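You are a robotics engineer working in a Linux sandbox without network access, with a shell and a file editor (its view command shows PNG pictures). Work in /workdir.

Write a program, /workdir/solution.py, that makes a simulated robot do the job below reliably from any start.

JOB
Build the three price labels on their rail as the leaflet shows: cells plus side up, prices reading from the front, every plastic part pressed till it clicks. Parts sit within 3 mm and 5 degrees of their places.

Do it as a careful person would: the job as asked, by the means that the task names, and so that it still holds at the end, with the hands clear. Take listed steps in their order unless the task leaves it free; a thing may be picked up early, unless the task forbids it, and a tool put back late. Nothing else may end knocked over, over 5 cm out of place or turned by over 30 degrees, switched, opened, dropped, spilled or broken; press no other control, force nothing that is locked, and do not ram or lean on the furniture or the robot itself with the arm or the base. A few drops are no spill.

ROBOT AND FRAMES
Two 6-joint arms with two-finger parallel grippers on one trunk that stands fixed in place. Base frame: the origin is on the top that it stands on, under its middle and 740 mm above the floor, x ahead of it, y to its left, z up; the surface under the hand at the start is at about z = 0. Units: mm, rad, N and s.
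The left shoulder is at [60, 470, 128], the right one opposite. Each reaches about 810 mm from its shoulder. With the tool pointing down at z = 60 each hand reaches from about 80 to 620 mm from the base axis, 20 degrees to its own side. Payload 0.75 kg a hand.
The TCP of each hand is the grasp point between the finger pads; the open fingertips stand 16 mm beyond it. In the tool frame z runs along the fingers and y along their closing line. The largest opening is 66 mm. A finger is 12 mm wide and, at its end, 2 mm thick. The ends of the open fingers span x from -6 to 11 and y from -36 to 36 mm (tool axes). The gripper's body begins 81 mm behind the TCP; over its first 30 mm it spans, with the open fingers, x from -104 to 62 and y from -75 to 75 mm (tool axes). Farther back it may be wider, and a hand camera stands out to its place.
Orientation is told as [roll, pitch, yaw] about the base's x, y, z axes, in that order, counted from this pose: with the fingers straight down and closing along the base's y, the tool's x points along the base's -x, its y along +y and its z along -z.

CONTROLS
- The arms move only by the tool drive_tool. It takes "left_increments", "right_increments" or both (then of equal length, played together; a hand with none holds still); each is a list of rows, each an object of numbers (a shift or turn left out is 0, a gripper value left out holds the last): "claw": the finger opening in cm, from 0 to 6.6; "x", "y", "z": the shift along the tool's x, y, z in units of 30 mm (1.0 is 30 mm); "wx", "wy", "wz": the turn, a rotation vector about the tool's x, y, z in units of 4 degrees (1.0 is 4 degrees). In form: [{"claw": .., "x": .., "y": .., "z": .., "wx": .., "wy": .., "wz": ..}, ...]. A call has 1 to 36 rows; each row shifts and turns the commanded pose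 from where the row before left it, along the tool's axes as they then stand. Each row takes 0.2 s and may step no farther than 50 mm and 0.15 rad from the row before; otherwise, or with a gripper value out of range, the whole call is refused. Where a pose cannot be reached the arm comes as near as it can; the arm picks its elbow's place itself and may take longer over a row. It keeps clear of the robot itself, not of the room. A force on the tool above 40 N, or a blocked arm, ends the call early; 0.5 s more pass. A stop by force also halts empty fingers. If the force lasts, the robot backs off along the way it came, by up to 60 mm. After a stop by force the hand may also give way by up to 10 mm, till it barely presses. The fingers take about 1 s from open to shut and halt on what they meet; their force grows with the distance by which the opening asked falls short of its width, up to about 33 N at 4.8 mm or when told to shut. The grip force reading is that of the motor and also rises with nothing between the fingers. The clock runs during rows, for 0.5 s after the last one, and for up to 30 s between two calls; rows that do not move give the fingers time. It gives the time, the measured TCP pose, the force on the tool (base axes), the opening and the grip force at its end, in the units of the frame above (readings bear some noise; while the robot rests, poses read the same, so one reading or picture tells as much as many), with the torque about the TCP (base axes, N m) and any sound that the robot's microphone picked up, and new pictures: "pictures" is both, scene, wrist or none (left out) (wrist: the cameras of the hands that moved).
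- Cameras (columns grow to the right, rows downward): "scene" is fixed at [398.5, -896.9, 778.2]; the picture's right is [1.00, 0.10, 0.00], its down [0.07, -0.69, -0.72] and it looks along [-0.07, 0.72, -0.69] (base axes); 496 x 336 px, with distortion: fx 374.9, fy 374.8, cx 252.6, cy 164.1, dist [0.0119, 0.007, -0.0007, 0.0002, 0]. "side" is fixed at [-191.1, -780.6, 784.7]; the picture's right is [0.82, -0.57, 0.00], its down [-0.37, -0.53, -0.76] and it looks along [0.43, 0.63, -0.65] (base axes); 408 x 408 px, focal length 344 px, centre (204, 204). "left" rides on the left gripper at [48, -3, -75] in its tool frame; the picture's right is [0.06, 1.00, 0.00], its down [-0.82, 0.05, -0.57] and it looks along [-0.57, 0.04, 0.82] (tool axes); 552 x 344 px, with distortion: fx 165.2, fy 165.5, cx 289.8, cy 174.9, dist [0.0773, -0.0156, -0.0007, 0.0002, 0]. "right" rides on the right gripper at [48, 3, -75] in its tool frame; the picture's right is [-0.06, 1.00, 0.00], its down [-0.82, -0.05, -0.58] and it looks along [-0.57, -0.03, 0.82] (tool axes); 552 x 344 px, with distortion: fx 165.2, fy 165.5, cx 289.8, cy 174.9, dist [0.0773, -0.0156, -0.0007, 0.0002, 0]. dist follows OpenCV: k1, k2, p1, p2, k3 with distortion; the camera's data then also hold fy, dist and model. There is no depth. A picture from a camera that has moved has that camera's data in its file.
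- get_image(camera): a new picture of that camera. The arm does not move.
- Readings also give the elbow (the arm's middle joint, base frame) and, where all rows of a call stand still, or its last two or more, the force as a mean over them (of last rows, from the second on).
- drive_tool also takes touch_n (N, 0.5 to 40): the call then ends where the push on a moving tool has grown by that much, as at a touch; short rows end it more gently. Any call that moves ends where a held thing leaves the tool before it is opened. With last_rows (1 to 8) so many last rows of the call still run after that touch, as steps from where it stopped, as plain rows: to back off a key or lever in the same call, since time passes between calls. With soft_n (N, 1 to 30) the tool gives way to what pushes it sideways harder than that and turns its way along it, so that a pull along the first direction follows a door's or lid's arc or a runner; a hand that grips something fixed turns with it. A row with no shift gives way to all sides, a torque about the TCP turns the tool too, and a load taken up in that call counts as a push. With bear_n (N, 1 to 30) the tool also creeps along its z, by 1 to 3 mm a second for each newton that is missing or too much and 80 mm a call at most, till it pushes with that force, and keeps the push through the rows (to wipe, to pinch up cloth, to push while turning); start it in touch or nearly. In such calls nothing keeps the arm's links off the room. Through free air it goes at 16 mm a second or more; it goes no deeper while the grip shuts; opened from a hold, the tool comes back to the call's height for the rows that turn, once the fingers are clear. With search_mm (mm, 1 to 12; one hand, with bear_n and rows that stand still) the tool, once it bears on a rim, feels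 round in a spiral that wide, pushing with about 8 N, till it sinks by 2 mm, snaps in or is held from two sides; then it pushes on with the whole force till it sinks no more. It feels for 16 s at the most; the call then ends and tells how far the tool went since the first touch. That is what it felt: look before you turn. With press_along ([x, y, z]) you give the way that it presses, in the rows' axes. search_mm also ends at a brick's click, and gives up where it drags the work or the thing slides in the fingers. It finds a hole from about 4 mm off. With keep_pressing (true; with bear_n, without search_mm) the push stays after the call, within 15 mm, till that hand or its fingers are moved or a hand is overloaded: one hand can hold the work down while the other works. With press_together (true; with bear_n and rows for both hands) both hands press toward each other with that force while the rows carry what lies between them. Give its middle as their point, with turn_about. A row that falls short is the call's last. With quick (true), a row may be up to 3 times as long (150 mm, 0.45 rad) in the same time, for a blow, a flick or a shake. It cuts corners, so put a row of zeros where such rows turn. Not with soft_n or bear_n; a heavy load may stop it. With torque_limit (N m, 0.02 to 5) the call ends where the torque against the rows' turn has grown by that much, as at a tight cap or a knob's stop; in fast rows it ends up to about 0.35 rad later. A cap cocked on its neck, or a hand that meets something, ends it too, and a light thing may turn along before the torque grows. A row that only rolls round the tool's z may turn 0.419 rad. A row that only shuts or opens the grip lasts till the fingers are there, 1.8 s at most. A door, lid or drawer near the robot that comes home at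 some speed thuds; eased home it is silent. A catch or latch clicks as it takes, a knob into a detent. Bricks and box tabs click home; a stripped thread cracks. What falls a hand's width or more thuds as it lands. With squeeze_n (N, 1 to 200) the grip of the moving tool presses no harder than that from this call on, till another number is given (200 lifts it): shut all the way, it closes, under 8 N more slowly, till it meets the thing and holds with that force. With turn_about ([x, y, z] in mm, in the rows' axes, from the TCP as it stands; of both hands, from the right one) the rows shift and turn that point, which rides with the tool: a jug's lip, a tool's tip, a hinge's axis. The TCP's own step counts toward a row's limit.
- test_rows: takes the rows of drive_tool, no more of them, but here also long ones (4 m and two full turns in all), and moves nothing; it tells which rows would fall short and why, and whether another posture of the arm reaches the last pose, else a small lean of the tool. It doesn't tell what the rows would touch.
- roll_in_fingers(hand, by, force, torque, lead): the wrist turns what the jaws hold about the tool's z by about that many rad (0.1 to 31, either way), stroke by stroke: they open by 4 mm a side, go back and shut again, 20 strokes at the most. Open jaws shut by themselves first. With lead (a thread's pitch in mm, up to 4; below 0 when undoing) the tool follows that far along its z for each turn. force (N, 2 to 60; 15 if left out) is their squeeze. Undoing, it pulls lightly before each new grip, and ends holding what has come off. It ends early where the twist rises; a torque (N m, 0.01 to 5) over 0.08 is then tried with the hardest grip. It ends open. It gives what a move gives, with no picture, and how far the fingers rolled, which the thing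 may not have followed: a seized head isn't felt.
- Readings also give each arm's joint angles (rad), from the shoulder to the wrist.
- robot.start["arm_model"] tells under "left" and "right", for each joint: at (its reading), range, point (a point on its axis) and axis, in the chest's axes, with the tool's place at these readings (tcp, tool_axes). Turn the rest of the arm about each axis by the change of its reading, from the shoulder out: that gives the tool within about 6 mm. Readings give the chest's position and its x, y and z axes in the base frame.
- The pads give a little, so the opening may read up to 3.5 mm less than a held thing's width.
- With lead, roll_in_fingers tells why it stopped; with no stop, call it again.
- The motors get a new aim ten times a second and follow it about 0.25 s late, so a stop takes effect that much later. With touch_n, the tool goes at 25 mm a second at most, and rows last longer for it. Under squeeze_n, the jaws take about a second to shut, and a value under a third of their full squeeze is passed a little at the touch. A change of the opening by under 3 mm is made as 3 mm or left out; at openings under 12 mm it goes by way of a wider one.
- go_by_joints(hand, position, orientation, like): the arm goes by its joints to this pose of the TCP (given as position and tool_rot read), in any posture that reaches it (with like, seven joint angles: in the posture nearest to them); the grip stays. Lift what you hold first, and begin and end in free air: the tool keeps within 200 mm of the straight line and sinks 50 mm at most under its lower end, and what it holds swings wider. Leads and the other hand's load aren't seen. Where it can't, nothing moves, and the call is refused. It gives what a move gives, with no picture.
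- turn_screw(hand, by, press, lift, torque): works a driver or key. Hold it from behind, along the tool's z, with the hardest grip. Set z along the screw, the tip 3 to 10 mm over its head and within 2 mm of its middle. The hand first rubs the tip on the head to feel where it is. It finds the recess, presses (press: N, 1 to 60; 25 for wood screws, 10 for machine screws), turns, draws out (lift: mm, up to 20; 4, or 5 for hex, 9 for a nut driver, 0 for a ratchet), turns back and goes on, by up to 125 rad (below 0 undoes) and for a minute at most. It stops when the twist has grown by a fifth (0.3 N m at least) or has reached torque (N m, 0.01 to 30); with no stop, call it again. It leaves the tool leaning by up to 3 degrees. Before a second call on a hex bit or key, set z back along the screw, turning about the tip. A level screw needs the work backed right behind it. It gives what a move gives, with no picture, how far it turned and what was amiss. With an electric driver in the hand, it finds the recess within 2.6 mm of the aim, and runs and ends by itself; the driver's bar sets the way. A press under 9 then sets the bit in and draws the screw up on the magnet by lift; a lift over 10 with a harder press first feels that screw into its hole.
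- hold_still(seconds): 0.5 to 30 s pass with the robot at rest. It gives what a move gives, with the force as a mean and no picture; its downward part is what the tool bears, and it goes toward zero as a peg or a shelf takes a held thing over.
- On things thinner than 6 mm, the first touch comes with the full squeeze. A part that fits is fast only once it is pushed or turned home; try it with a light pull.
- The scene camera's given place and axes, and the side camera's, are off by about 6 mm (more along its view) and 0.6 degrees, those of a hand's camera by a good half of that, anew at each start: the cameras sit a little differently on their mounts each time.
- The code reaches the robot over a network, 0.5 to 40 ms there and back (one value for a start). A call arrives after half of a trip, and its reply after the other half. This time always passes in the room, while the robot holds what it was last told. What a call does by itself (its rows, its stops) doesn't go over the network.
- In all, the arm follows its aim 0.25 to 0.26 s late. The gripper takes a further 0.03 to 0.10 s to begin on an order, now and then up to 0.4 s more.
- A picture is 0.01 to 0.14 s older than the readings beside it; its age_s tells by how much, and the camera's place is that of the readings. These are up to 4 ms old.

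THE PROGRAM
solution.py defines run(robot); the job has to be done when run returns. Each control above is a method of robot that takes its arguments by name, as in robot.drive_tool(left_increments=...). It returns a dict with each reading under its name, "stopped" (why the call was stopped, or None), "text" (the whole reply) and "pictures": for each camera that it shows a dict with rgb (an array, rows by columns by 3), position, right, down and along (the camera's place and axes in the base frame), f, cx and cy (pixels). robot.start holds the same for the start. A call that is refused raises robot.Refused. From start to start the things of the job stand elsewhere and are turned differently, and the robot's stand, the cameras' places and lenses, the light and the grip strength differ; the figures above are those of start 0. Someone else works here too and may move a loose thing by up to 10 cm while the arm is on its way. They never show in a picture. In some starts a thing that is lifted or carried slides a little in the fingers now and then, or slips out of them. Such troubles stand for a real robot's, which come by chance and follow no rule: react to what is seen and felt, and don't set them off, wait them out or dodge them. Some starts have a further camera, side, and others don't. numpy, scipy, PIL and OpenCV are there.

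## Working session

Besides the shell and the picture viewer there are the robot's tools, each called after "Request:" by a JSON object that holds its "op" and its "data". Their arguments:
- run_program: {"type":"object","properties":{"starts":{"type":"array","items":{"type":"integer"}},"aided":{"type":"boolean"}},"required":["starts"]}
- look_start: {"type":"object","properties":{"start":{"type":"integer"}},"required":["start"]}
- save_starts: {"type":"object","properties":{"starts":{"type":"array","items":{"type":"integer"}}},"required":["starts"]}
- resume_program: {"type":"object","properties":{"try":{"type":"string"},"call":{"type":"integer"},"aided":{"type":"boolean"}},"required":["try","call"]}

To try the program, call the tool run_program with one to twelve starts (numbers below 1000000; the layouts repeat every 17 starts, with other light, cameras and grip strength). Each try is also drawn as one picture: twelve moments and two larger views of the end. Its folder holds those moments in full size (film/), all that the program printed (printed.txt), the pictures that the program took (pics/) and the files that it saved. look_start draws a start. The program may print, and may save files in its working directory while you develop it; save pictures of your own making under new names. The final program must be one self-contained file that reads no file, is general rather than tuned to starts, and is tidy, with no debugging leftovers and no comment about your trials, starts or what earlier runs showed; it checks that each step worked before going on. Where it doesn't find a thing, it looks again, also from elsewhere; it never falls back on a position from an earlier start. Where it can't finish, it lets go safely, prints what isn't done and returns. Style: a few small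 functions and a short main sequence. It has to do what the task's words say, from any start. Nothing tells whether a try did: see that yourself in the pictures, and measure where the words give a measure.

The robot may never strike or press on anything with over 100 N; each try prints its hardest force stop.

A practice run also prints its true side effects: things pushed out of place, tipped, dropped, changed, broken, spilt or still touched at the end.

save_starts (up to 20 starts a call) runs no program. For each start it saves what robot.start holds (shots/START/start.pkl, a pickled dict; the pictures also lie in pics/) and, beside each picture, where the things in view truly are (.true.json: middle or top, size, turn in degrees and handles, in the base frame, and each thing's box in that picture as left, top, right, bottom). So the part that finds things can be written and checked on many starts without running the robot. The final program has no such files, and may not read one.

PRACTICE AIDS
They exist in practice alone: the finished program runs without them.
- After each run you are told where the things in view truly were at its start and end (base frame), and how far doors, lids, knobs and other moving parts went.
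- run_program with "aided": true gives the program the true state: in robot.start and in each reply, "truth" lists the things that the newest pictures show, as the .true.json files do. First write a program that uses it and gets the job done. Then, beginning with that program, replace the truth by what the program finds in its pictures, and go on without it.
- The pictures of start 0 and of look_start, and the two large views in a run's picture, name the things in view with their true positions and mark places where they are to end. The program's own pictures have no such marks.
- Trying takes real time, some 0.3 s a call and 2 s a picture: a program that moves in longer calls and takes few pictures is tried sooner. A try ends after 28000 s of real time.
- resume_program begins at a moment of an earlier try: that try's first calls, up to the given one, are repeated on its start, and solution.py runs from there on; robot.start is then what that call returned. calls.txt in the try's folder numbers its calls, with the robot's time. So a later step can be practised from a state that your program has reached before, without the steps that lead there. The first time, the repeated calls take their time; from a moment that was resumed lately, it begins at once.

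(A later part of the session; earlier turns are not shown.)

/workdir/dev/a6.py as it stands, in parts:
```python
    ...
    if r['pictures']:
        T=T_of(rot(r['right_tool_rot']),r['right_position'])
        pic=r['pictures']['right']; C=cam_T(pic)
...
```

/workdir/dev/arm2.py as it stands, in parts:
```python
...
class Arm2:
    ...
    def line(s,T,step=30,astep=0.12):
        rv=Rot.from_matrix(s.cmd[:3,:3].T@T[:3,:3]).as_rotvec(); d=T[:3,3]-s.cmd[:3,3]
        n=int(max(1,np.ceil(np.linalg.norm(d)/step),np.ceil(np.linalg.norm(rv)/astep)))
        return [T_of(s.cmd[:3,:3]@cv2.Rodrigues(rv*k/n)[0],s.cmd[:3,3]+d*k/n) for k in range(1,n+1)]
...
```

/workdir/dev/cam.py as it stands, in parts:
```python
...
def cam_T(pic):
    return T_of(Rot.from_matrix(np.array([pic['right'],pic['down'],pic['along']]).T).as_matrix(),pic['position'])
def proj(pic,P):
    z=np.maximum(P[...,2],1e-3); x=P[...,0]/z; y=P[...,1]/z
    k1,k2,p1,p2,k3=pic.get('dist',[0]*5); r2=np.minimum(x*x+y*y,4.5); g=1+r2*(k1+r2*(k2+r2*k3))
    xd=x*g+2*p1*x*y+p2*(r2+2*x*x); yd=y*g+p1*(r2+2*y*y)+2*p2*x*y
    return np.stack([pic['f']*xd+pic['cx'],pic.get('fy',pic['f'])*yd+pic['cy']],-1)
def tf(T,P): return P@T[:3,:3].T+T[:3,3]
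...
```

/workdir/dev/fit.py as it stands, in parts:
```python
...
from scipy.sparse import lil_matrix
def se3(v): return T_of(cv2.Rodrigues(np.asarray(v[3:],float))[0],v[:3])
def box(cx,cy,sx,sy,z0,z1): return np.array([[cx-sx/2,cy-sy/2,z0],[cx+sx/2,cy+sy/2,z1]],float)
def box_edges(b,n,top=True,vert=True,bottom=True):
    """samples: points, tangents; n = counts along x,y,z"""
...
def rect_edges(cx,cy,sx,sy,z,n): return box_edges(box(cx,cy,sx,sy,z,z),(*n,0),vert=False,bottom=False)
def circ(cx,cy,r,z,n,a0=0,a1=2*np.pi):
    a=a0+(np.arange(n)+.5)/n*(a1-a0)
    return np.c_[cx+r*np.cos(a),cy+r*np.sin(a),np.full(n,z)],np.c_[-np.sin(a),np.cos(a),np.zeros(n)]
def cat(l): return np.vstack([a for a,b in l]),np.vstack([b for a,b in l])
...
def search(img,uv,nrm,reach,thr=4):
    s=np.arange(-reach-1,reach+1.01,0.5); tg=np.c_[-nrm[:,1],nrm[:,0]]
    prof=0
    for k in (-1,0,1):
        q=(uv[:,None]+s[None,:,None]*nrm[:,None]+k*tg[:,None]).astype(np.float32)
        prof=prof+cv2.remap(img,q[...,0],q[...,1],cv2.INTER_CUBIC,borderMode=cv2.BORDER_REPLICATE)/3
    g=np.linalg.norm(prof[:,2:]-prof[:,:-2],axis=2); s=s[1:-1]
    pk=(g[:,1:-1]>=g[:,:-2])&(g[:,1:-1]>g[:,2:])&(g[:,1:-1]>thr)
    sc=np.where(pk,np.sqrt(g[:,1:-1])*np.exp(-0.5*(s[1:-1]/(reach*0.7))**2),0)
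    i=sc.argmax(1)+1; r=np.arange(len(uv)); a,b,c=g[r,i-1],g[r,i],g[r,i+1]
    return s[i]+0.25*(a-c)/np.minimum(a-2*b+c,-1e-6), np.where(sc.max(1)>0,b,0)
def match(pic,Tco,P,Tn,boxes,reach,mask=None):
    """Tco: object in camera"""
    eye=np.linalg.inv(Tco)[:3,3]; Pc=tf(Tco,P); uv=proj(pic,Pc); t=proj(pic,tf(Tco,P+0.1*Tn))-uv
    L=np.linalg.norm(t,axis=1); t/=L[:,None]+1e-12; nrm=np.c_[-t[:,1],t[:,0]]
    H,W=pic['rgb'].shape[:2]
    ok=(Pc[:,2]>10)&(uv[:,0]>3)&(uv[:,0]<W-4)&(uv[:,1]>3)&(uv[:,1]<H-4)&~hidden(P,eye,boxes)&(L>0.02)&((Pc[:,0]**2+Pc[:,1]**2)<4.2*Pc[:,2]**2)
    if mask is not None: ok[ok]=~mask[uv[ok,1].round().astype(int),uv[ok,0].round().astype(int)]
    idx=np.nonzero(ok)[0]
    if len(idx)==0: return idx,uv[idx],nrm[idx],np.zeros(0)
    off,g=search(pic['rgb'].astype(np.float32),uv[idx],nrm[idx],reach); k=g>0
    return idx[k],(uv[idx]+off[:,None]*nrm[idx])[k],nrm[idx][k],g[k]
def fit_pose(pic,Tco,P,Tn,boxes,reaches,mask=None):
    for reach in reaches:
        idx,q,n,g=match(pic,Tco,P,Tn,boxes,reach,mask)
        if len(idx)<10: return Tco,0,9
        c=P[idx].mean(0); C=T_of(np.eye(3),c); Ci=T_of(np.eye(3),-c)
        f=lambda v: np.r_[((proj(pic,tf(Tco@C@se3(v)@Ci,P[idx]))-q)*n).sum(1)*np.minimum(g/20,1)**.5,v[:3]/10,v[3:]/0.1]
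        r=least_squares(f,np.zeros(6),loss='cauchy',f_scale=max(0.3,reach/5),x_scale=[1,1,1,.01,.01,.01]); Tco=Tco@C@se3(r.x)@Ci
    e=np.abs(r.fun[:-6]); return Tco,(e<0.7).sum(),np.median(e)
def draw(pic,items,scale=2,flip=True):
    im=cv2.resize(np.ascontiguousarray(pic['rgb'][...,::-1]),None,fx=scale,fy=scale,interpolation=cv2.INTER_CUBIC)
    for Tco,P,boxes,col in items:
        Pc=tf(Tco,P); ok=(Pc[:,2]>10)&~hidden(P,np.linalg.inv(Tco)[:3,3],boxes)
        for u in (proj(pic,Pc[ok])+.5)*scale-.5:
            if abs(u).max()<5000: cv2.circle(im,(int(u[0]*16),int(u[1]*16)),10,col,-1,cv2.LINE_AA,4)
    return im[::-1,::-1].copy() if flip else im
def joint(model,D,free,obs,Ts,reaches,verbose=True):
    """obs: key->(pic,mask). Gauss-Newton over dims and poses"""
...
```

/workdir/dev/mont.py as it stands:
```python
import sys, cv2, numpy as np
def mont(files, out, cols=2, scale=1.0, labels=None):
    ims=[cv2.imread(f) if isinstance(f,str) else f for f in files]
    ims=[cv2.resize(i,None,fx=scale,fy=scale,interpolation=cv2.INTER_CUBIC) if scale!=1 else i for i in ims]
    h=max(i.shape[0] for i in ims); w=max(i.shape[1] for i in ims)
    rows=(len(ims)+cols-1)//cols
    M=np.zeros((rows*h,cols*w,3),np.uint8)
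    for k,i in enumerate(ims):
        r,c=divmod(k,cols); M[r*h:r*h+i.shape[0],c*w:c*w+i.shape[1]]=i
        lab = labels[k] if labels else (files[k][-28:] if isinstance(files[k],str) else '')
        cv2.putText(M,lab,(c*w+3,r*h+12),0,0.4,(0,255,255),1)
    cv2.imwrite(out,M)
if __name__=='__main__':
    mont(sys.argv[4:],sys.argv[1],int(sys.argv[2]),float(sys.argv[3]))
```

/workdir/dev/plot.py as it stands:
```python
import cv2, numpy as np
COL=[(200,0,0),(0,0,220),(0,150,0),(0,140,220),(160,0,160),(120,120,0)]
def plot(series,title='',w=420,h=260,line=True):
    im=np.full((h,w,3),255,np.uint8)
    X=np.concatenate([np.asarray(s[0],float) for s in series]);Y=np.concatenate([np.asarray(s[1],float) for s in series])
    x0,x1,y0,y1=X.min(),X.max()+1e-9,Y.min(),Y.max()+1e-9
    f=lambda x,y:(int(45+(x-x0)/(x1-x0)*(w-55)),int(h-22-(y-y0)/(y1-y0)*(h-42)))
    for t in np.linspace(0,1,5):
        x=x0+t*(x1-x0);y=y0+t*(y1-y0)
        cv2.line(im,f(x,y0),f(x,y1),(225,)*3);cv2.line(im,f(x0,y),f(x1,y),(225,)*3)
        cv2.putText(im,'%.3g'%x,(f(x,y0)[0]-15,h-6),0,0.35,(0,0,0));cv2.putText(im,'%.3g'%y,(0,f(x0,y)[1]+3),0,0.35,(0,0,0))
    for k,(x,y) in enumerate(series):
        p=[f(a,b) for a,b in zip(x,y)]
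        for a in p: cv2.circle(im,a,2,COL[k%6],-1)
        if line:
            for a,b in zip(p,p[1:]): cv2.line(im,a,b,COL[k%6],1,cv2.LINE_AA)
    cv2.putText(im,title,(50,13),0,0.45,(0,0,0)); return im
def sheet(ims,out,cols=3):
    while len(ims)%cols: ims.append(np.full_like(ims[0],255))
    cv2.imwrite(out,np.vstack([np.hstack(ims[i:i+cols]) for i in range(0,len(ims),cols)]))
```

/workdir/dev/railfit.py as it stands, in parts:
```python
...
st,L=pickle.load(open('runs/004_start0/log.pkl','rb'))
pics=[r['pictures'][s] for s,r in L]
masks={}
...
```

View /workdir/v/a.png

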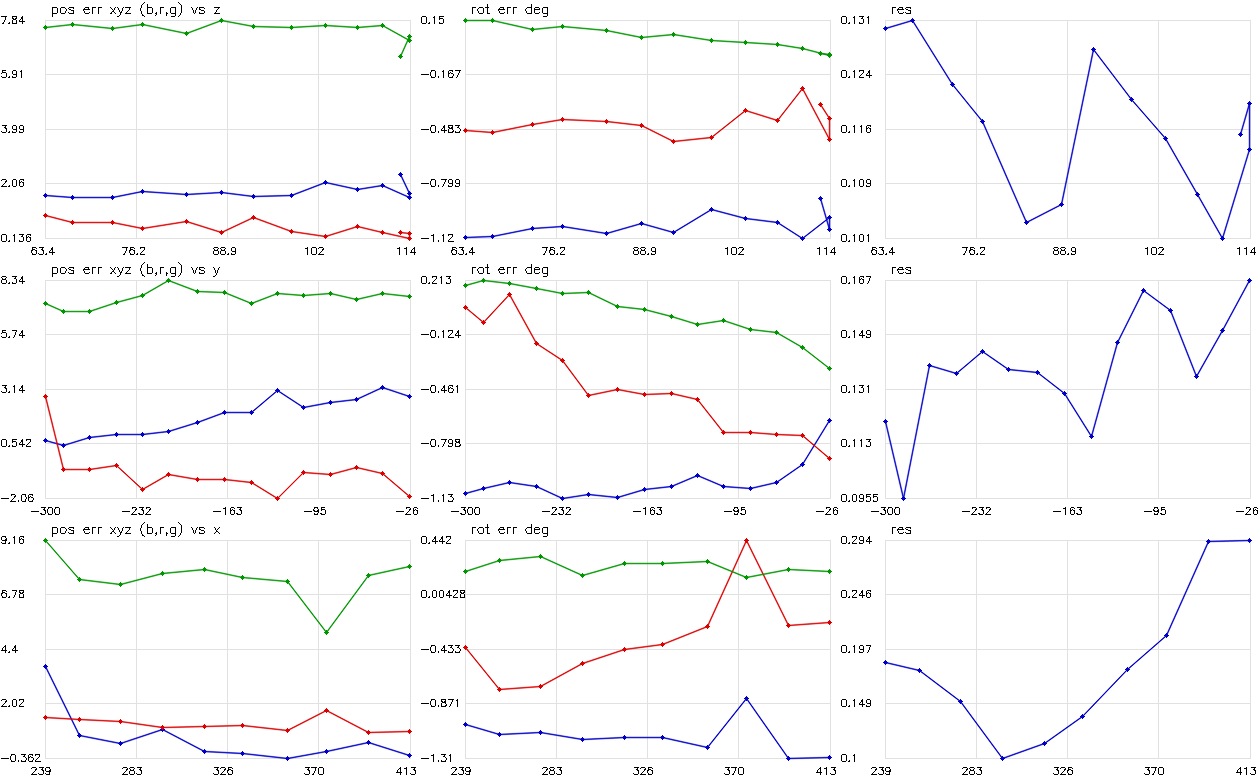

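```bash
cd /workdir
sed -i "s/off,g=search(pic\['rgb'\].astype(np.float32),uv\[idx\],nrm\[idx\],reach); k=g>0/off,g=search(pic['rgb'].astype(np.float32),uv[idx],nrm[idx],reach); k=g>0/" dev/fit.py
python3 - <<'E'
import re
s=open('/workdir/dev/fit.py').read()
s=s.replace("""    i=sc.argmax(1)+1; r=np.arange(len(uv)); a,b,c=g[r,i-1],g[r,i],g[r,i+1]
    return s[i]+0.25*(a-c)/np.minimum(a-2*b+c,-1e-6), np.where(sc.max(1)>0,b,0)""",
"""    i=sc.argmax(1)+1; r=np.arange(len(uv)); b0=g[r,i]
    lin=np.maximum(prof,0)**GAM[0]; g=np.linalg.norm(lin[:,2:]-lin[:,:-2],axis=2)
    i=np.clip(i+np.stack([g[r,i-1],g[r,i],g[r,i+1]]).argmax(0)-1,1,g.shape[1]-2); a,b,c=g[r,i-1],g[r,i],g[r,i+1]
    return s[i]+np.clip(0.25*(a-c)/np.minimum(a-2*b+c,-1e-6),-.5,.5), np.where(sc.max(1)>0,b0,0)""")
s=s.replace("def se3(v)","GAM=[1.0]\ndef se3(v)")
open('/workdir/dev/fit.py','w').write(s)
E
cat > dev/r3.py <<'E'
from railfit import *
for g in (1,1.5,2.2):
    GAM[0]=g
    D,Ts=pickle.load(open('dev/Ts2.pkl','rb')); D['dw']=23
    obs={i:(pics[i],masks[L[i][0]]) for i in Ts}
    free=[k for k in D if k!='pitch']
    joint(model,D,free,obs,Ts,(2,1.5,1.5,1.5),False)
    joint(model,D,free,obs,Ts,(1.5,))
E
python3 dev/r3.py
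cat > dev/partfit.py <<'E'
from railfit import *
def back(D):
    d=type('d',(),D)
    plate=box(0,0,d.w,d.l,d.z0,d.z1); feet=[box(k*(d.w+d.ch)/4,0,(d.w-d.ch)/2,d.l,0,d.z0) for k in (-1,1)]
    ribs=[box(0,k*d.ry,d.rw,d.rl,d.z1,d.z2) for k in (-1,1)]
    E=[box_edges(plate,(12,24,2))]+[box_edges(b,(3,20,2),top=False) for b in feet]+[box_edges(b,(12,2,1)) for b in ribs]
    for k in (-1,1):
        E+=[circ(0,k*d.cy,d.gr,d.z1,16)]+[circ(0,k*d.cy,r,d.wz,8,a-.7,a+.7) for r in (d.ri,d.ro) for a in (np.pi/2,-np.pi/2)]
    return *cat(E),[plate]+feet+ribs
def disp(D):
    d=type('d',(),D); b=box(0,0,d.w,d.l,0,d.h)
    E=[box_edges(b,(12,24,2)),rect_edges(d.lx,0,d.lw,d.ll,d.h,(10,20)),(np.c_[np.full(12,d.red),np.linspace(-30,30,12),np.full(12,d.h)],np.tile([0,1.,0],(12,1)))]
    return *cat(E),[b]
def cap(D):
    d=type('d',(),D); b=box(0,0,d.w,d.l,0,d.h)
    return *box_edges(b,(10,8,6)),[b]
def run(mod,D,free,views,name):
    GAM[0]=1.5
    P,Tn,B=mod(D); Ts={};obs={}
    for i,(x,y,yaw) in views:
        Tw=se3([x,y,-4,0,0,np.radians(yaw)]); T=np.linalg.inv(cam_T(pics[i]))@Tw; best=None
        for k in range(25):
            rg=np.random.default_rng(k)
            r=fit_pose(pics[i],T@se3(np.r_[rg.normal(0,3,3),rg.normal(0,0.02,3)]),P,Tn,B,(8,5,3,2),masks[L[i][0]])
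            W=cam_T(pics[i])@r[0]
            if W[2,2]>0.995 and (best is None or r[1]>best[1]): best=r
        Ts[i,x]=best[0]; obs[i,x]=(pics[i],masks[L[i][0]])
    joint(mod,D,free,obs,Ts,(4,4,3,3,2,2,1.5),False); joint(mod,D,free,obs,Ts,(1.5,))
    P,Tn,B=mod(D); o=[]
    for (i,x),T in Ts.items():
        W=cam_T(pics[i])@T; print(i,W[:3,3].round(1),np.degrees(Rot.from_matrix(W[:3,:3]).as_euler('xyz')).round(1))
        im=draw(pics[i],[(T,P,B,(0,255,0))],3,False); u=(proj(pics[i],tf(T,P)).mean(0)*3).astype(int)
        o.append(cv2.getRectSubPix(im,(470,400),tuple(map(float,u)))[::-1,::-1].copy())
    return o
if __name__=='__main__':
    o=run(back,dict(w=50.,l=90.,z0=8.,z1=14.,ch=31.,ry=39.5,rw=44.,rl=6.,z2=18.5,cy=17.,gr=6.,ri=13.,ro=15.5,wz=17.),'w z0 z1 ch ry rw rl z2 cy gr ri ro wz'.split(),[(i,(259,148,22)) for i in range(26,33)]+[(31,(129,102,-217)),(30,(129,102,-217))],'back')
    o+=run(disp,dict(w=50.,l=90.,h=11.,lx=0.,lw=36.,ll=70.,red=9.),'w h lx lw ll red'.split(),[(0,(293,-373,269)),(17,(293,-373,269)),(21,(293,-373,269)),(22,(293,-373,269)),(18,(293,-373,269)),(8,(462,-181,-54)),(5,(462,-181,-54))],'disp')
    o+=run(cap,dict(w=30.,l=22.,h=17.),['l','h'],[(i,(438,-302,95)) for i in (7,19,24,25)],'cap')
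    mont(o,'v/a.png',4,1,labels=['']*30)
E
python3 dev/partfit.py
```

```text
1.5 0.144 {'px': -5.0, 'pw': 79.3, 'pl': 389.3, 'ph': 4.3, 'bl': 360.0, 'bw': 29.7, 'bh': 21.1, 'sx': -36.3, 'sw': 11.2, 'sl': 80.3, 'dw': 22.5, 'dl': 8.0, 'dh': 24.7, 'qy': 169.1, 'qw': 18.7, 'ql': 11.0, 'qh': 28.6, 'pitch': 100.0, 'dp': 100.0}
1.5 0.135 {'px': -5.0, 'pw': 79.4, 'pl': 389.2, 'ph': 4.4, 'bl': 359.9, 'bw': 29.5, 'bh': 21.2, 'sx': -36.3, 'sw': 11.1, 'sl': 80.1, 'dw': 22.4, 'dl': 7.9, 'dh': 24.9, 'qy': 169.1, 'qw': 18.7, 'ql': 10.9, 'qh': 28.8, 'pitch': 100.0, 'dp': 100.0}
1.5 0.134 {'px': -5.0, 'pw': 79.5, 'pl': 389.2, 'ph': 4.6, 'bl': 359.6, 'bw': 29.3, 'bh': 21.2, 'sx': -36.3, 'sw': 10.9, 'sl': 79.9, 'dw': 22.4, 'dl': 7.8, 'dh': 25.1, 'qy': 169.1, 'qw': 18.6, 'ql': 10.8, 'qh': 28.9, 'pitch': 100.0, 'dp': 100.0}
1.5 0.185 {'w': 49.7, 'l': 90.0, 'z0': 6.5, 'z1': 12.1, 'ch': 31.8, 'ry': 38.5, 'rw': 43.0, 'rl': 5.8, 'z2': 17.1, 'cy': 16.6, 'gr': 6.0, 'ri': 13.6, 'ro': 15.7, 'wz': 15.7}
26 [260.5 149.8  -4.2] [ 0.1 -5.4 22.2]
27 [262.  150.6  -4. ] [ 0.7  1.6 22.6]
28 [259.7 146.   -2.6] [-0.2  2.9 22. ]
29 [261.4 152.7  -0.7] [ 2.2 -4.5 24.8]
30 [258.2 145.7  -4.3] [-0.1  2.  22.7]
31 [260.6 142.6  -3.3] [ 0.4  2.  22.4]
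32 [255.6 148.3  -3.6] [ 0.2  2.  22.7]
31 [133.1 100.4   4. ] [  0.3  -1.4 144.1]
30 [128.1  98.1  -1.4] [ -1.3  -2.3 143. ]
1.5 0.11 {'w': 49.9, 'l': 90.0, 'h': 10.6, 'lx': 0.4, 'lw': 34.4, 'll': 72.0, 'red': 9.3}
0 [ 294.2 -404.4  -42.3] [ -0.7  -2.6 -91.3]
17 [ 292.4 -369.5   -9.9] [  0.5   1.7 -91.6]
21 [ 292.  -370.6   -8.2] [ -0.9   2.1 -90.9]
22 [ 293.  -370.    -8.4] [ -0.7   2.  -91.5]
18 [ 288.3 -369.1  -11. ] [  0.5   1.4 -92. ]
8 [ 459.8 -178.3   -8.9] [  0.9   0.8 -55.1]
5 [ 462.5 -179.1   -8.4] [  0.6   1.5 -55.2]
1.5 0.094 {'w': 30.0, 'l': 21.8, 'h': 16.7}
7 [ 439.8 -301.6  -14.1] [-0.7 -1.7 94.6]
19 [ 436.5 -300.3   -9. ] [ 3.5 -1.6 94.5]
24 [ 437.3 -301.1  -11.5] [ 3.3 -0.7 93.8]
25 [ 435.3 -299.9   -9.8] [ 4.  -2.  94.5]
```

View /workdir/v/a.png

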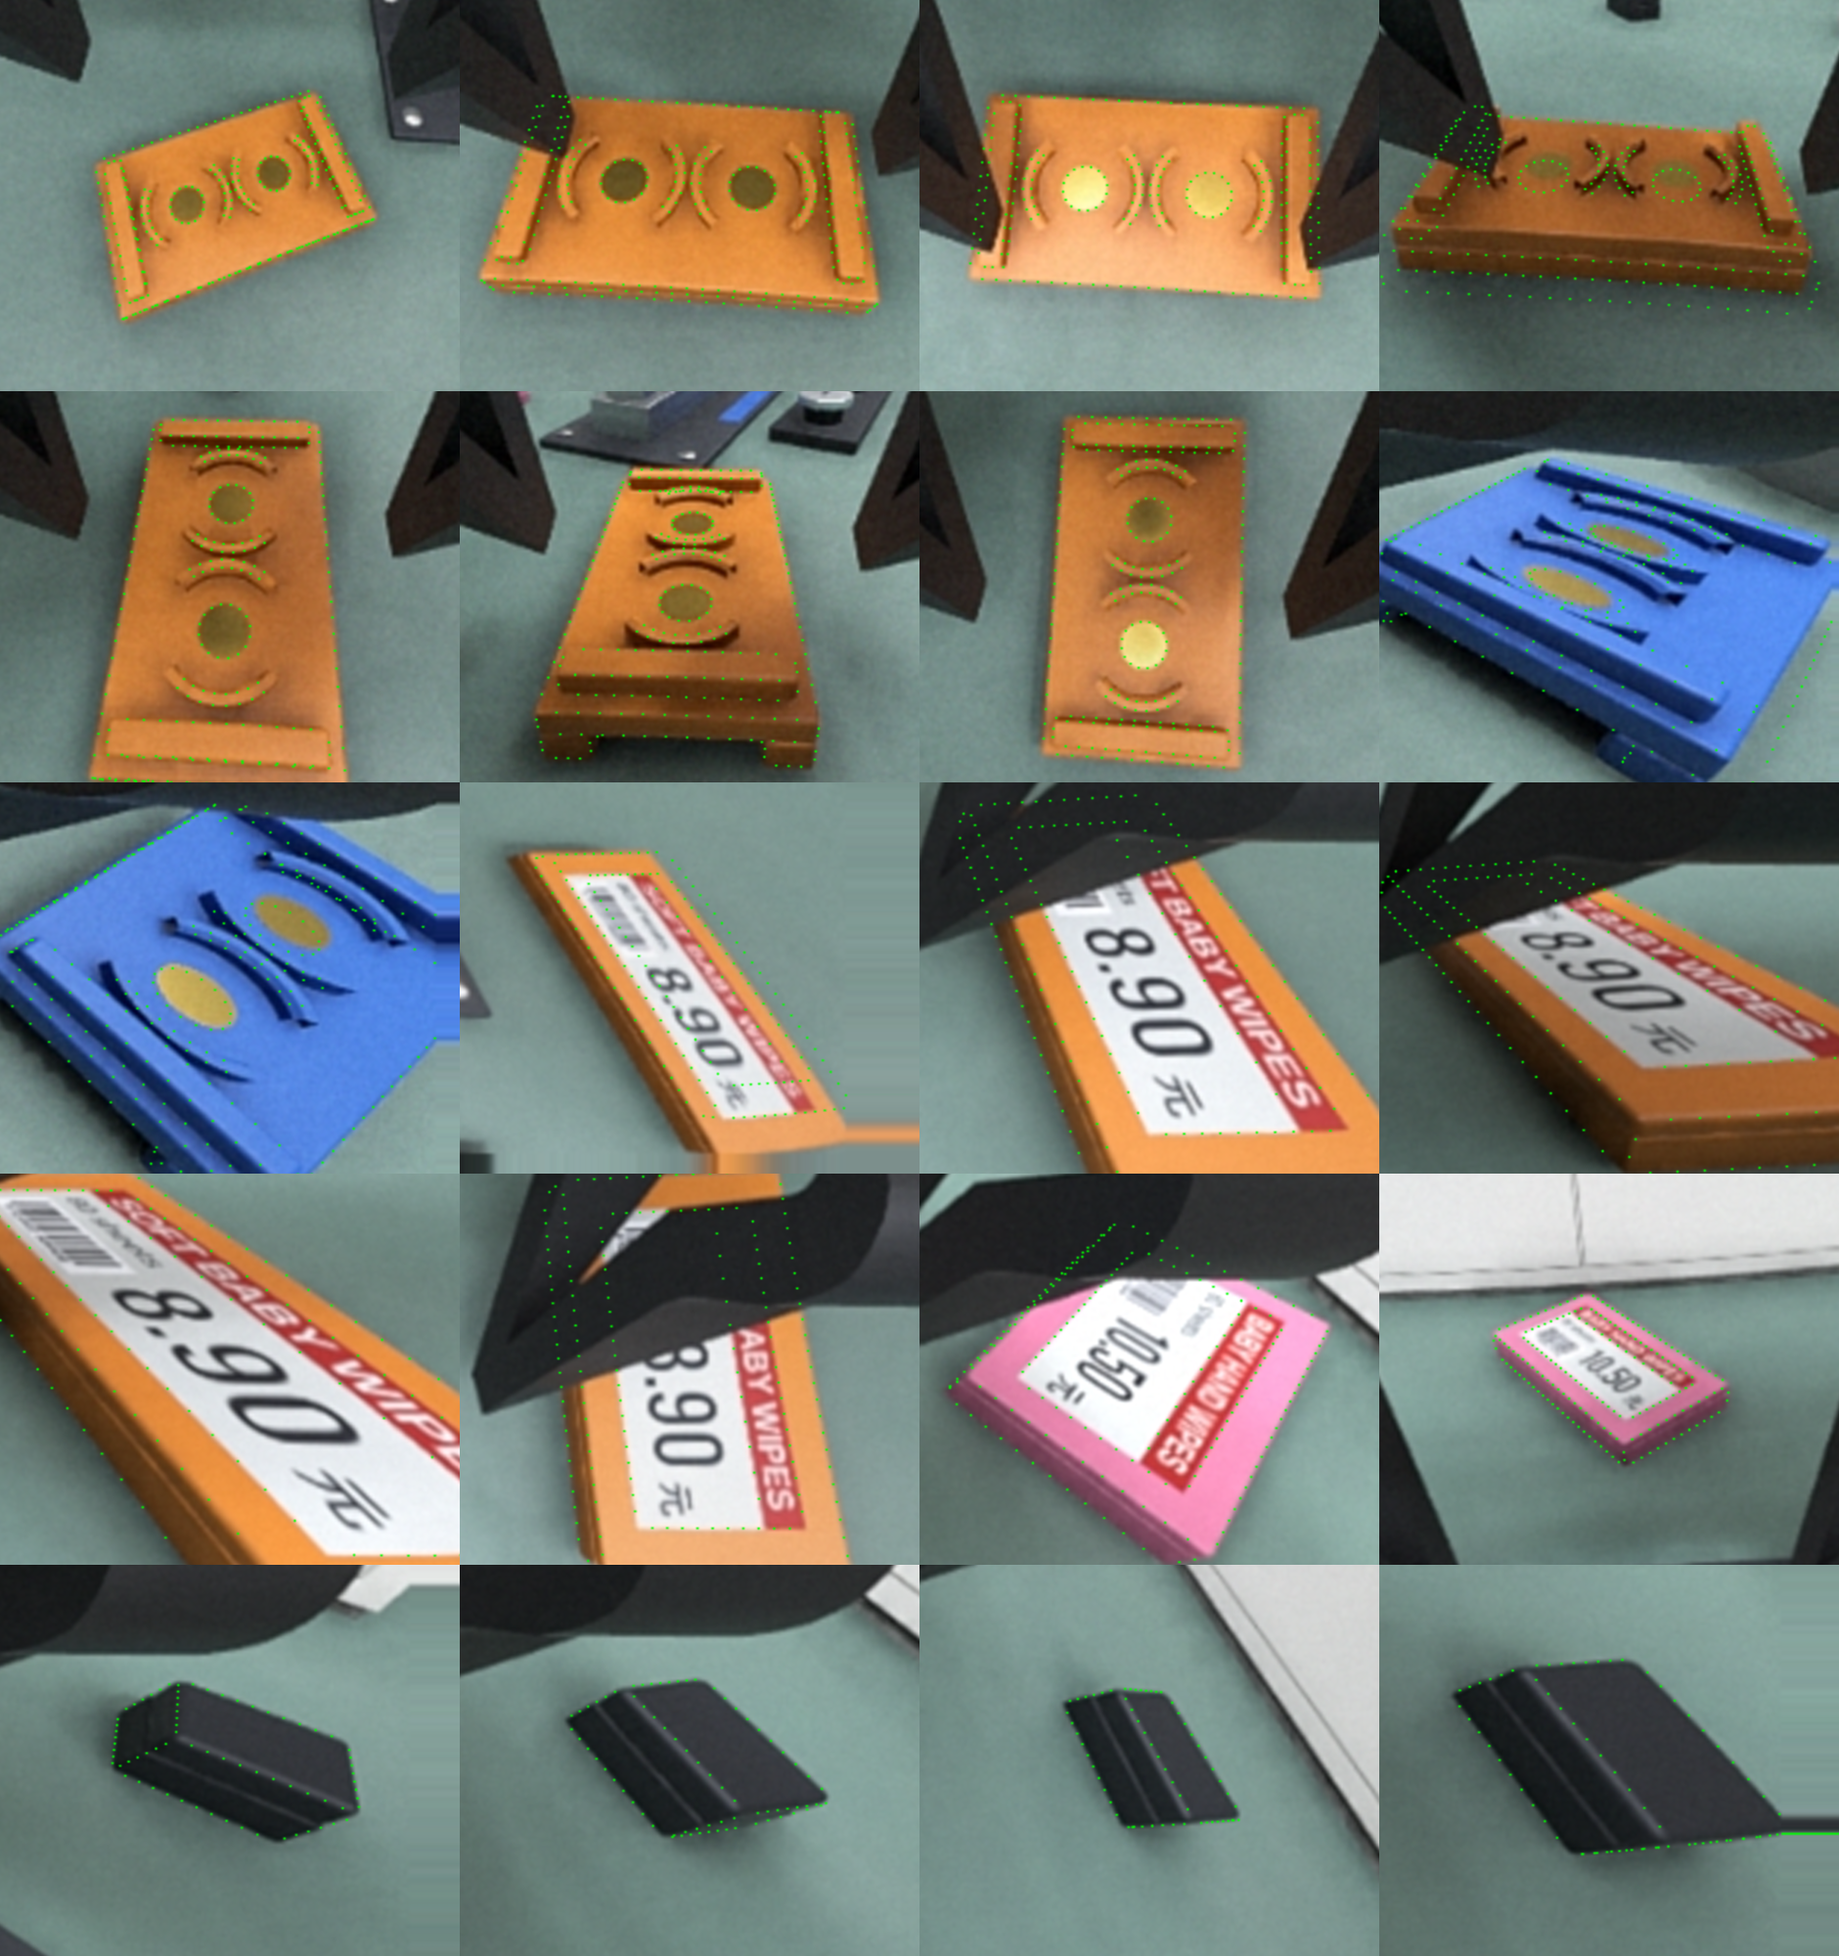

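```bash
cd /workdir
cat > dev/col.py <<'E'
import sys; sys.path.insert(0,'/workdir/dev')
from cam import *
import pickle, json
im=np.full((900,1000,3),255,np.uint8); im2=im.copy()
g=np.mgrid[60:520:12,-520:380:12].reshape(2,-1).T; G=np.c_[g,np.zeros(len(g))]
tabs=[]
for n in range(17):
    s=pickle.load(open(f'shots/{n}/start.pkl','rb'))
    for c in ('scene','side','left','right'):
        if c not in s: continue
        pic=s[c]; rgb=pic['rgb'].astype(np.float32)+8; H,W=rgb.shape[:2]; Ti=np.linalg.inv(cam_T(pic))
        P=tf(Ti,G); uv=proj(pic,P[P[:,2]>20]).round().astype(int); uv=uv[(uv>=0).all(1)&(uv[:,0]<W)&(uv[:,1]<H)]
        px=rgb[uv[:,1],uv[:,0]]; px=px[px[:,1]>0.6*np.percentile(px[:,1],80)]
        tab=np.median(px/px[:,1:2],axis=0)*np.median(px[:,1]); tabs.append(tab-8)
        N=np.log(rgb/tab)
        for t in json.load(open(f'shots/{n}/pics/000_{c}.true.json'))['things']:
            if 'box' not in t or 'leaflet' in t['name']: continue
            x0,y0,x1,y1=np.clip(t['box'],0,999); a=N[y0:y1,x0:x1].reshape(-1,3); raw=pic['rgb'][y0:y1,x0:x1].reshape(-1,3)
            for p,r in list(zip(a,raw))[::max(1,len(a)//150)]:
                col=tuple(int(v) for v in r[::-1])
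                cv2.circle(im,(int(400+300*(p[0]-p[1])),int(450-300*(p[2]-p[1]))),1,col,-1)
                cv2.circle(im2,(int(400+300*(p[0]-p[1])),int(300-300*(p.max()))),1,col,-1)
for I in (im,im2):
    for k in range(-4,8):
        cv2.line(I,(400+75*k,0),(400+75*k,900),(0,0,0) if k==0 else (200,200,200)); cv2.putText(I,str(k/4),(400+75*k,12),0,.4,(0,0,0))
for k in range(-6,7):
    cv2.line(im,(0,450-75*k),(1000,450-75*k),(200,200,200)); cv2.putText(im,str(k/4),(0,450-75*k),0,.4,(0,0,0))
    cv2.line(im2,(0,300-75*k),(1000,300-75*k),(200,200,200)); cv2.putText(im2,str(k/4),(0,300-75*k),0,.4,(0,0,0))
cv2.imwrite('v/a.png',np.hstack([im,im2])); t=np.array(tabs); print(t.min(0),t.max(0),(t/t[:,1:2]).min(0),(t/t[:,1:2]).max(0), len(t))
for n in range(17):
    s=pickle.load(open(f'shots/{n}/start.pkl','rb')); print(n,'side' in s,[(c,s[c]['rgb'].shape[:2],s[c]['f'],s[c]['dist'][:2].tolist()) for c in ('scene','left','right')], s['left_position'],s['right_position'])
E
python3 dev/col.py; python3 dev/mont.py v/b.png 4 0.85 shots/{1,2,4,7,10,11,12,16}/pics/000_{left,right}.png
```

```text
Traceback (most recent call last):
  File "/workdir/dev/col.py", line 29, in <module>
    cv2.imwrite('v/a.png',np.hstack([im,im2])); t=np.array(tabs); print(t.min(0),t.max(0),(t/t[:,1:2]).min(0),(t/t[:,1:2]).max(0), len(t))
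                                                                        ~~~~~^^^
ValueError: zero-size array to reduction operation minimum which has no identity
```

View /workdir/v/a.png

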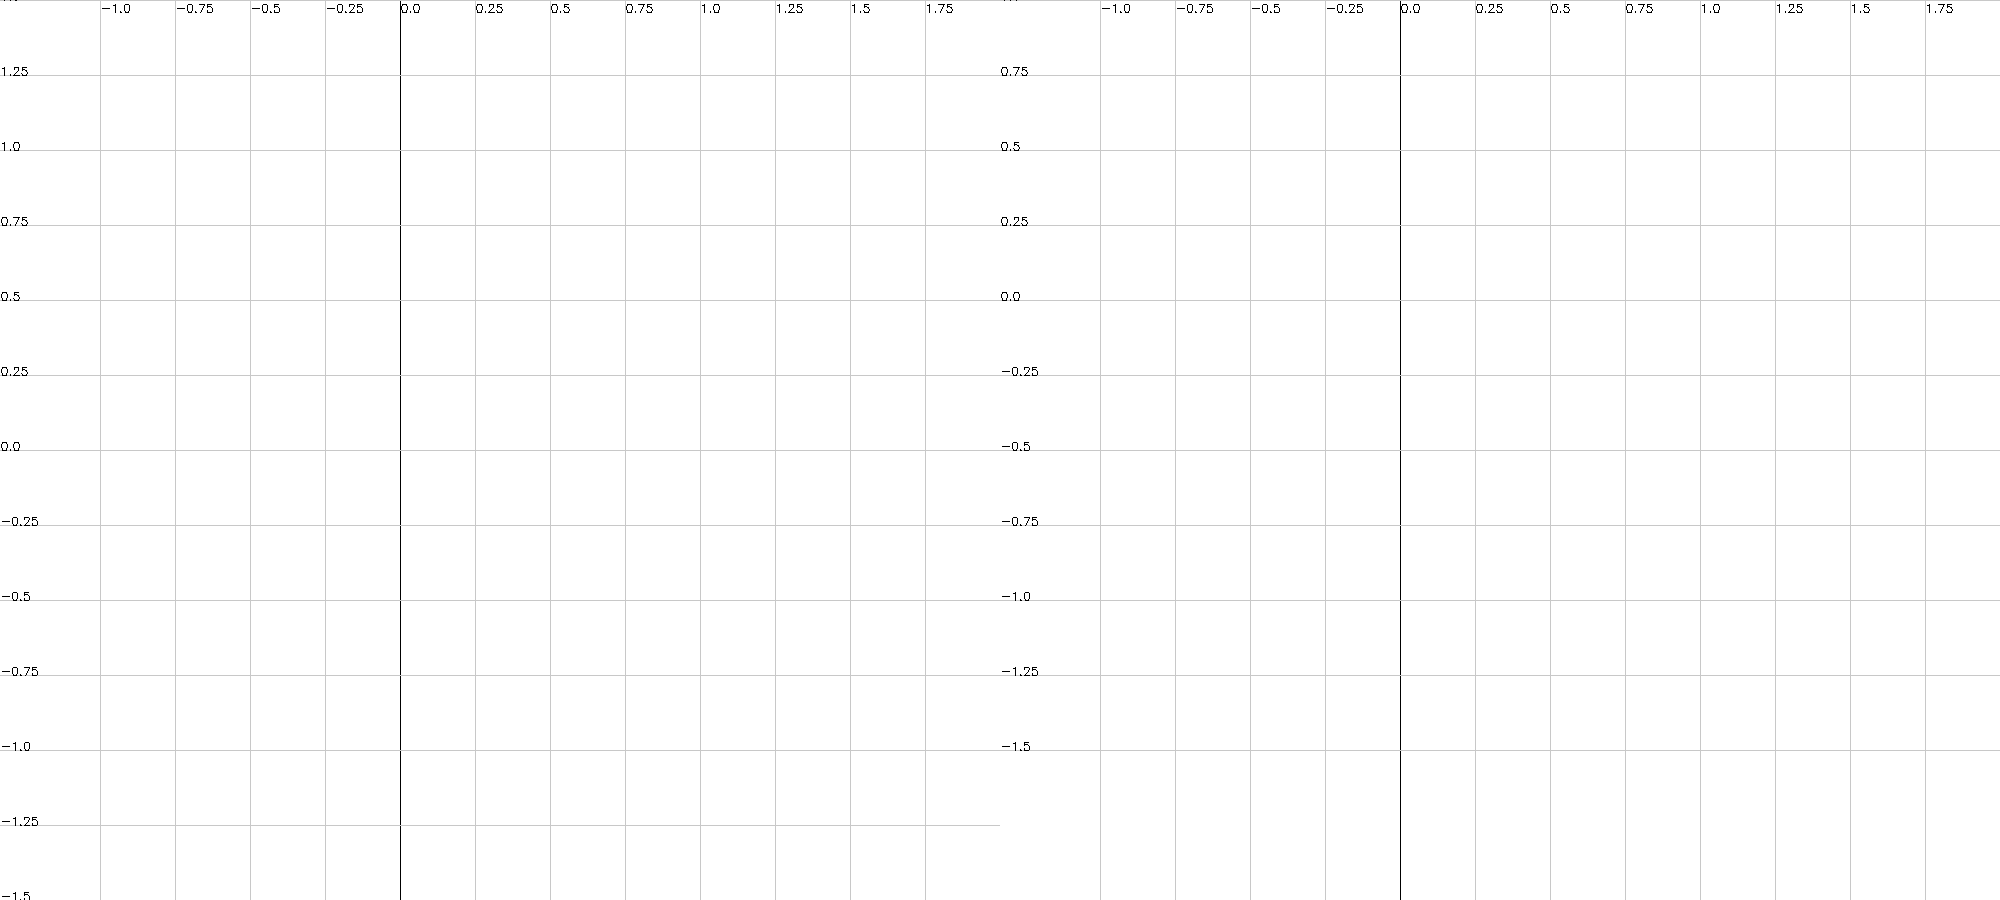

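View /workdir/v/b.png

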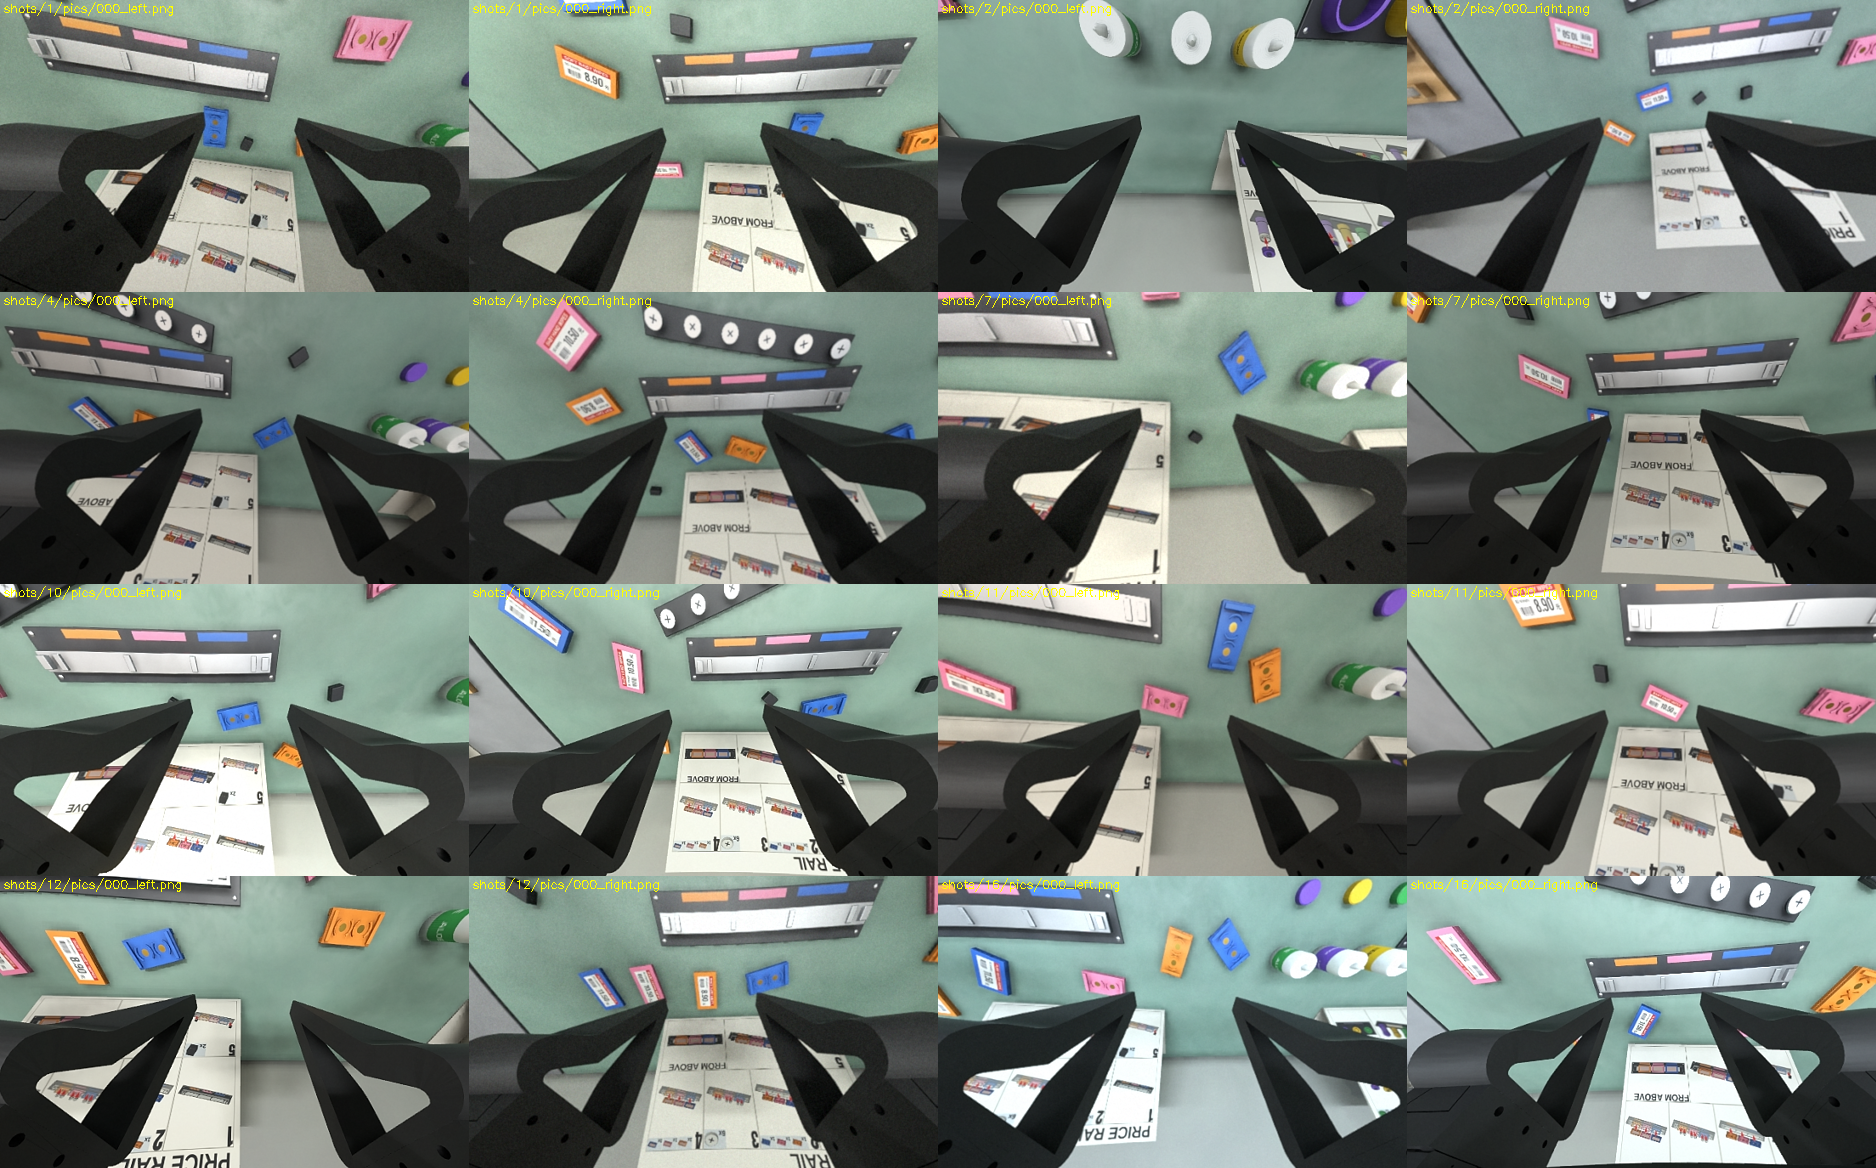

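```bash
cd /workdir; sed -i "s/s=pickle.load(open(f'shots\/{n}\/start.pkl','rb'))/s=pickle.load(open(f'shots\/{n}\/start.pkl','rb')); s.update(s['pictures'])/" dev/col.py; python3 dev/col.py
```

```text
[ 96.08759 116.      105.24359] [166.79865 194.      184.95522] [0.7607606 1.        0.7626347] [0.88551027 1.         0.9923947 ] 68
0 True [('scene', (336, 496), 374.9, [0.0119, 0.007]), ('left', (344, 552), 165.2, [0.0773, -0.0156]), ('right', (344, 552), 165.2, [0.0773, -0.0156])] [331.2, 123.3, 241.5] [327.3, -130.3, 251.5]
1 True [('scene', (336, 496), 455.2, [0.0119, 0.007]), ('left', (344, 552), 165.2, [0.0773, -0.0156]), ('right', (344, 552), 165.2, [0.0773, -0.0156])] [343.0, 82.2, 216.0] [325.3, -134.9, 217.4]
2 True [('scene', (336, 496), 419.3, [0.0119, 0.007]), ('left', (344, 552), 165.2, [0.0773, -0.0156]), ('right', (344, 552), 165.2, [0.0773, -0.0156])] [394.6, 468.7, 201.9] [306.9, -356.3, 337.0]
3 True [('scene', (336, 496), 455.2, [0.0119, 0.007]), ('left', (344, 552), 165.2, [0.0773, -0.0156]), ('right', (344, 552), 165.2, [0.0773, -0.0156])] [334.5, 111.1, 216.5] [312.4, -164.0, 217.8]
4 True [('scene', (336, 496), 360.9, [0.0119, 0.007]), ('left', (344, 552), 165.2, [0.0773, -0.0156]), ('right', (344, 552), 165.2, [0.0773, -0.0156])] [321.0, 267.4, 247.8] [287.7, 0.3, 215.3]
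5 True [('scene', (336, 496), 365.6, [0.0119, 0.007]), ('left', (344, 552), 165.2, [0.0773, -0.0156]), ('right', (344, 552), 165.2, [0.0773, -0.0156])] [339.4, 243.4, 218.1] [285.7, -22.7, 238.9]
6 True [('scene', (336, 496), 455.2, [0.0119, 0.007]), ('left', (344, 552), 165.2, [0.0773, -0.0156]), ('right', (344, 552), 165.2, [0.0773, -0.0156])] [323.1, 266.1, 240.6] [286.1, -27.1, 215.9]
7 True [('scene', (336, 496), 370.2, [0.0119, 0.007]), ('left', (344, 552), 165.2, [0.0773, -0.0156]), ('right', (344, 552), 165.2, [0.0773, -0.0156])] [372.0, 188.9, 217.1] [312.7, -164.1, 254.3]
8 True [('scene', (336, 496), 455.2, [0.0119, 0.007]), ('left', (344, 552), 165.2, [0.0773, -0.0156]), ('right', (344, 552), 165.2, [0.0773, -0.0156])] [350.5, 38.4, 215.4] [366.6, -358.5, 257.9]
9 True [('scene', (336, 496), 455.2, [0.0119, 0.007]), ('left', (344, 552), 165.2, [0.0773, -0.0156]), ('right', (344, 552), 165.2, [0.0773, -0.0156])] [348.5, 54.6, 215.7] [304.8, -179.2, 288.2]
10 True [('scene', (336, 496), 455.2, [0.0119, 0.007]), ('left', (344, 552), 165.2, [0.0773, -0.0156]), ('right', (344, 552), 165.2, [0.0773, -0.0156])] [333.8, 114.9, 216.8] [318.8, -151.5, 262.8]
11 True [('scene', (336, 496), 437.3, [0.0119, 0.007]), ('left', (344, 552), 165.2, [0.0773, -0.0156]), ('right', (344, 552), 165.2, [0.0773, -0.0156])] [347.5, 56.1, 215.4] [345.6, -283.5, 218.7]
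12 True [('scene', (336, 496), 418.1, [0.0119, 0.007]), ('left', (344, 552), 165.2, [0.0773, -0.0156]), ('right', (344, 552), 165.2, [0.0773, -0.0156])] [342.7, 85.9, 248.5] [294.3, -195.4, 259.9]
13 True [('scene', (336, 496), 455.2, [0.0119, 0.007]), ('left', (344, 552), 165.2, [0.0773, -0.0156]), ('right', (344, 552), 165.2, [0.0773, -0.0156])] [306.5, 176.8, 288.0] [282.1, -53.0, 262.4]
14 True [('scene', (336, 496), 455.2, [0.0119, 0.007]), ('left', (344, 552), 165.2, [0.0773, -0.0156]), ('right', (344, 552), 165.2, [0.0773, -0.0156])] [349.3, 229.5, 218.3] [330.1, -120.9, 216.7]
15 True [('scene', (336, 496), 432.4, [0.0119, 0.007]), ('left', (344, 552), 165.2, [0.0773, -0.0156]), ('right', (344, 552), 165.2, [0.0773, -0.0156])] [327.8, 131.6, 217.0] [322.3, -142.1, 239.2]
16 True [('scene', (336, 496), 455.2, [0.0119, 0.007]), ('left', (344, 552), 165.2, [0.0773, -0.0156]), ('right', (344, 552), 165.2, [0.0773, -0.0156])] [357.0, 354.9, 289.9] [286.8, -18.9, 215.9]
```

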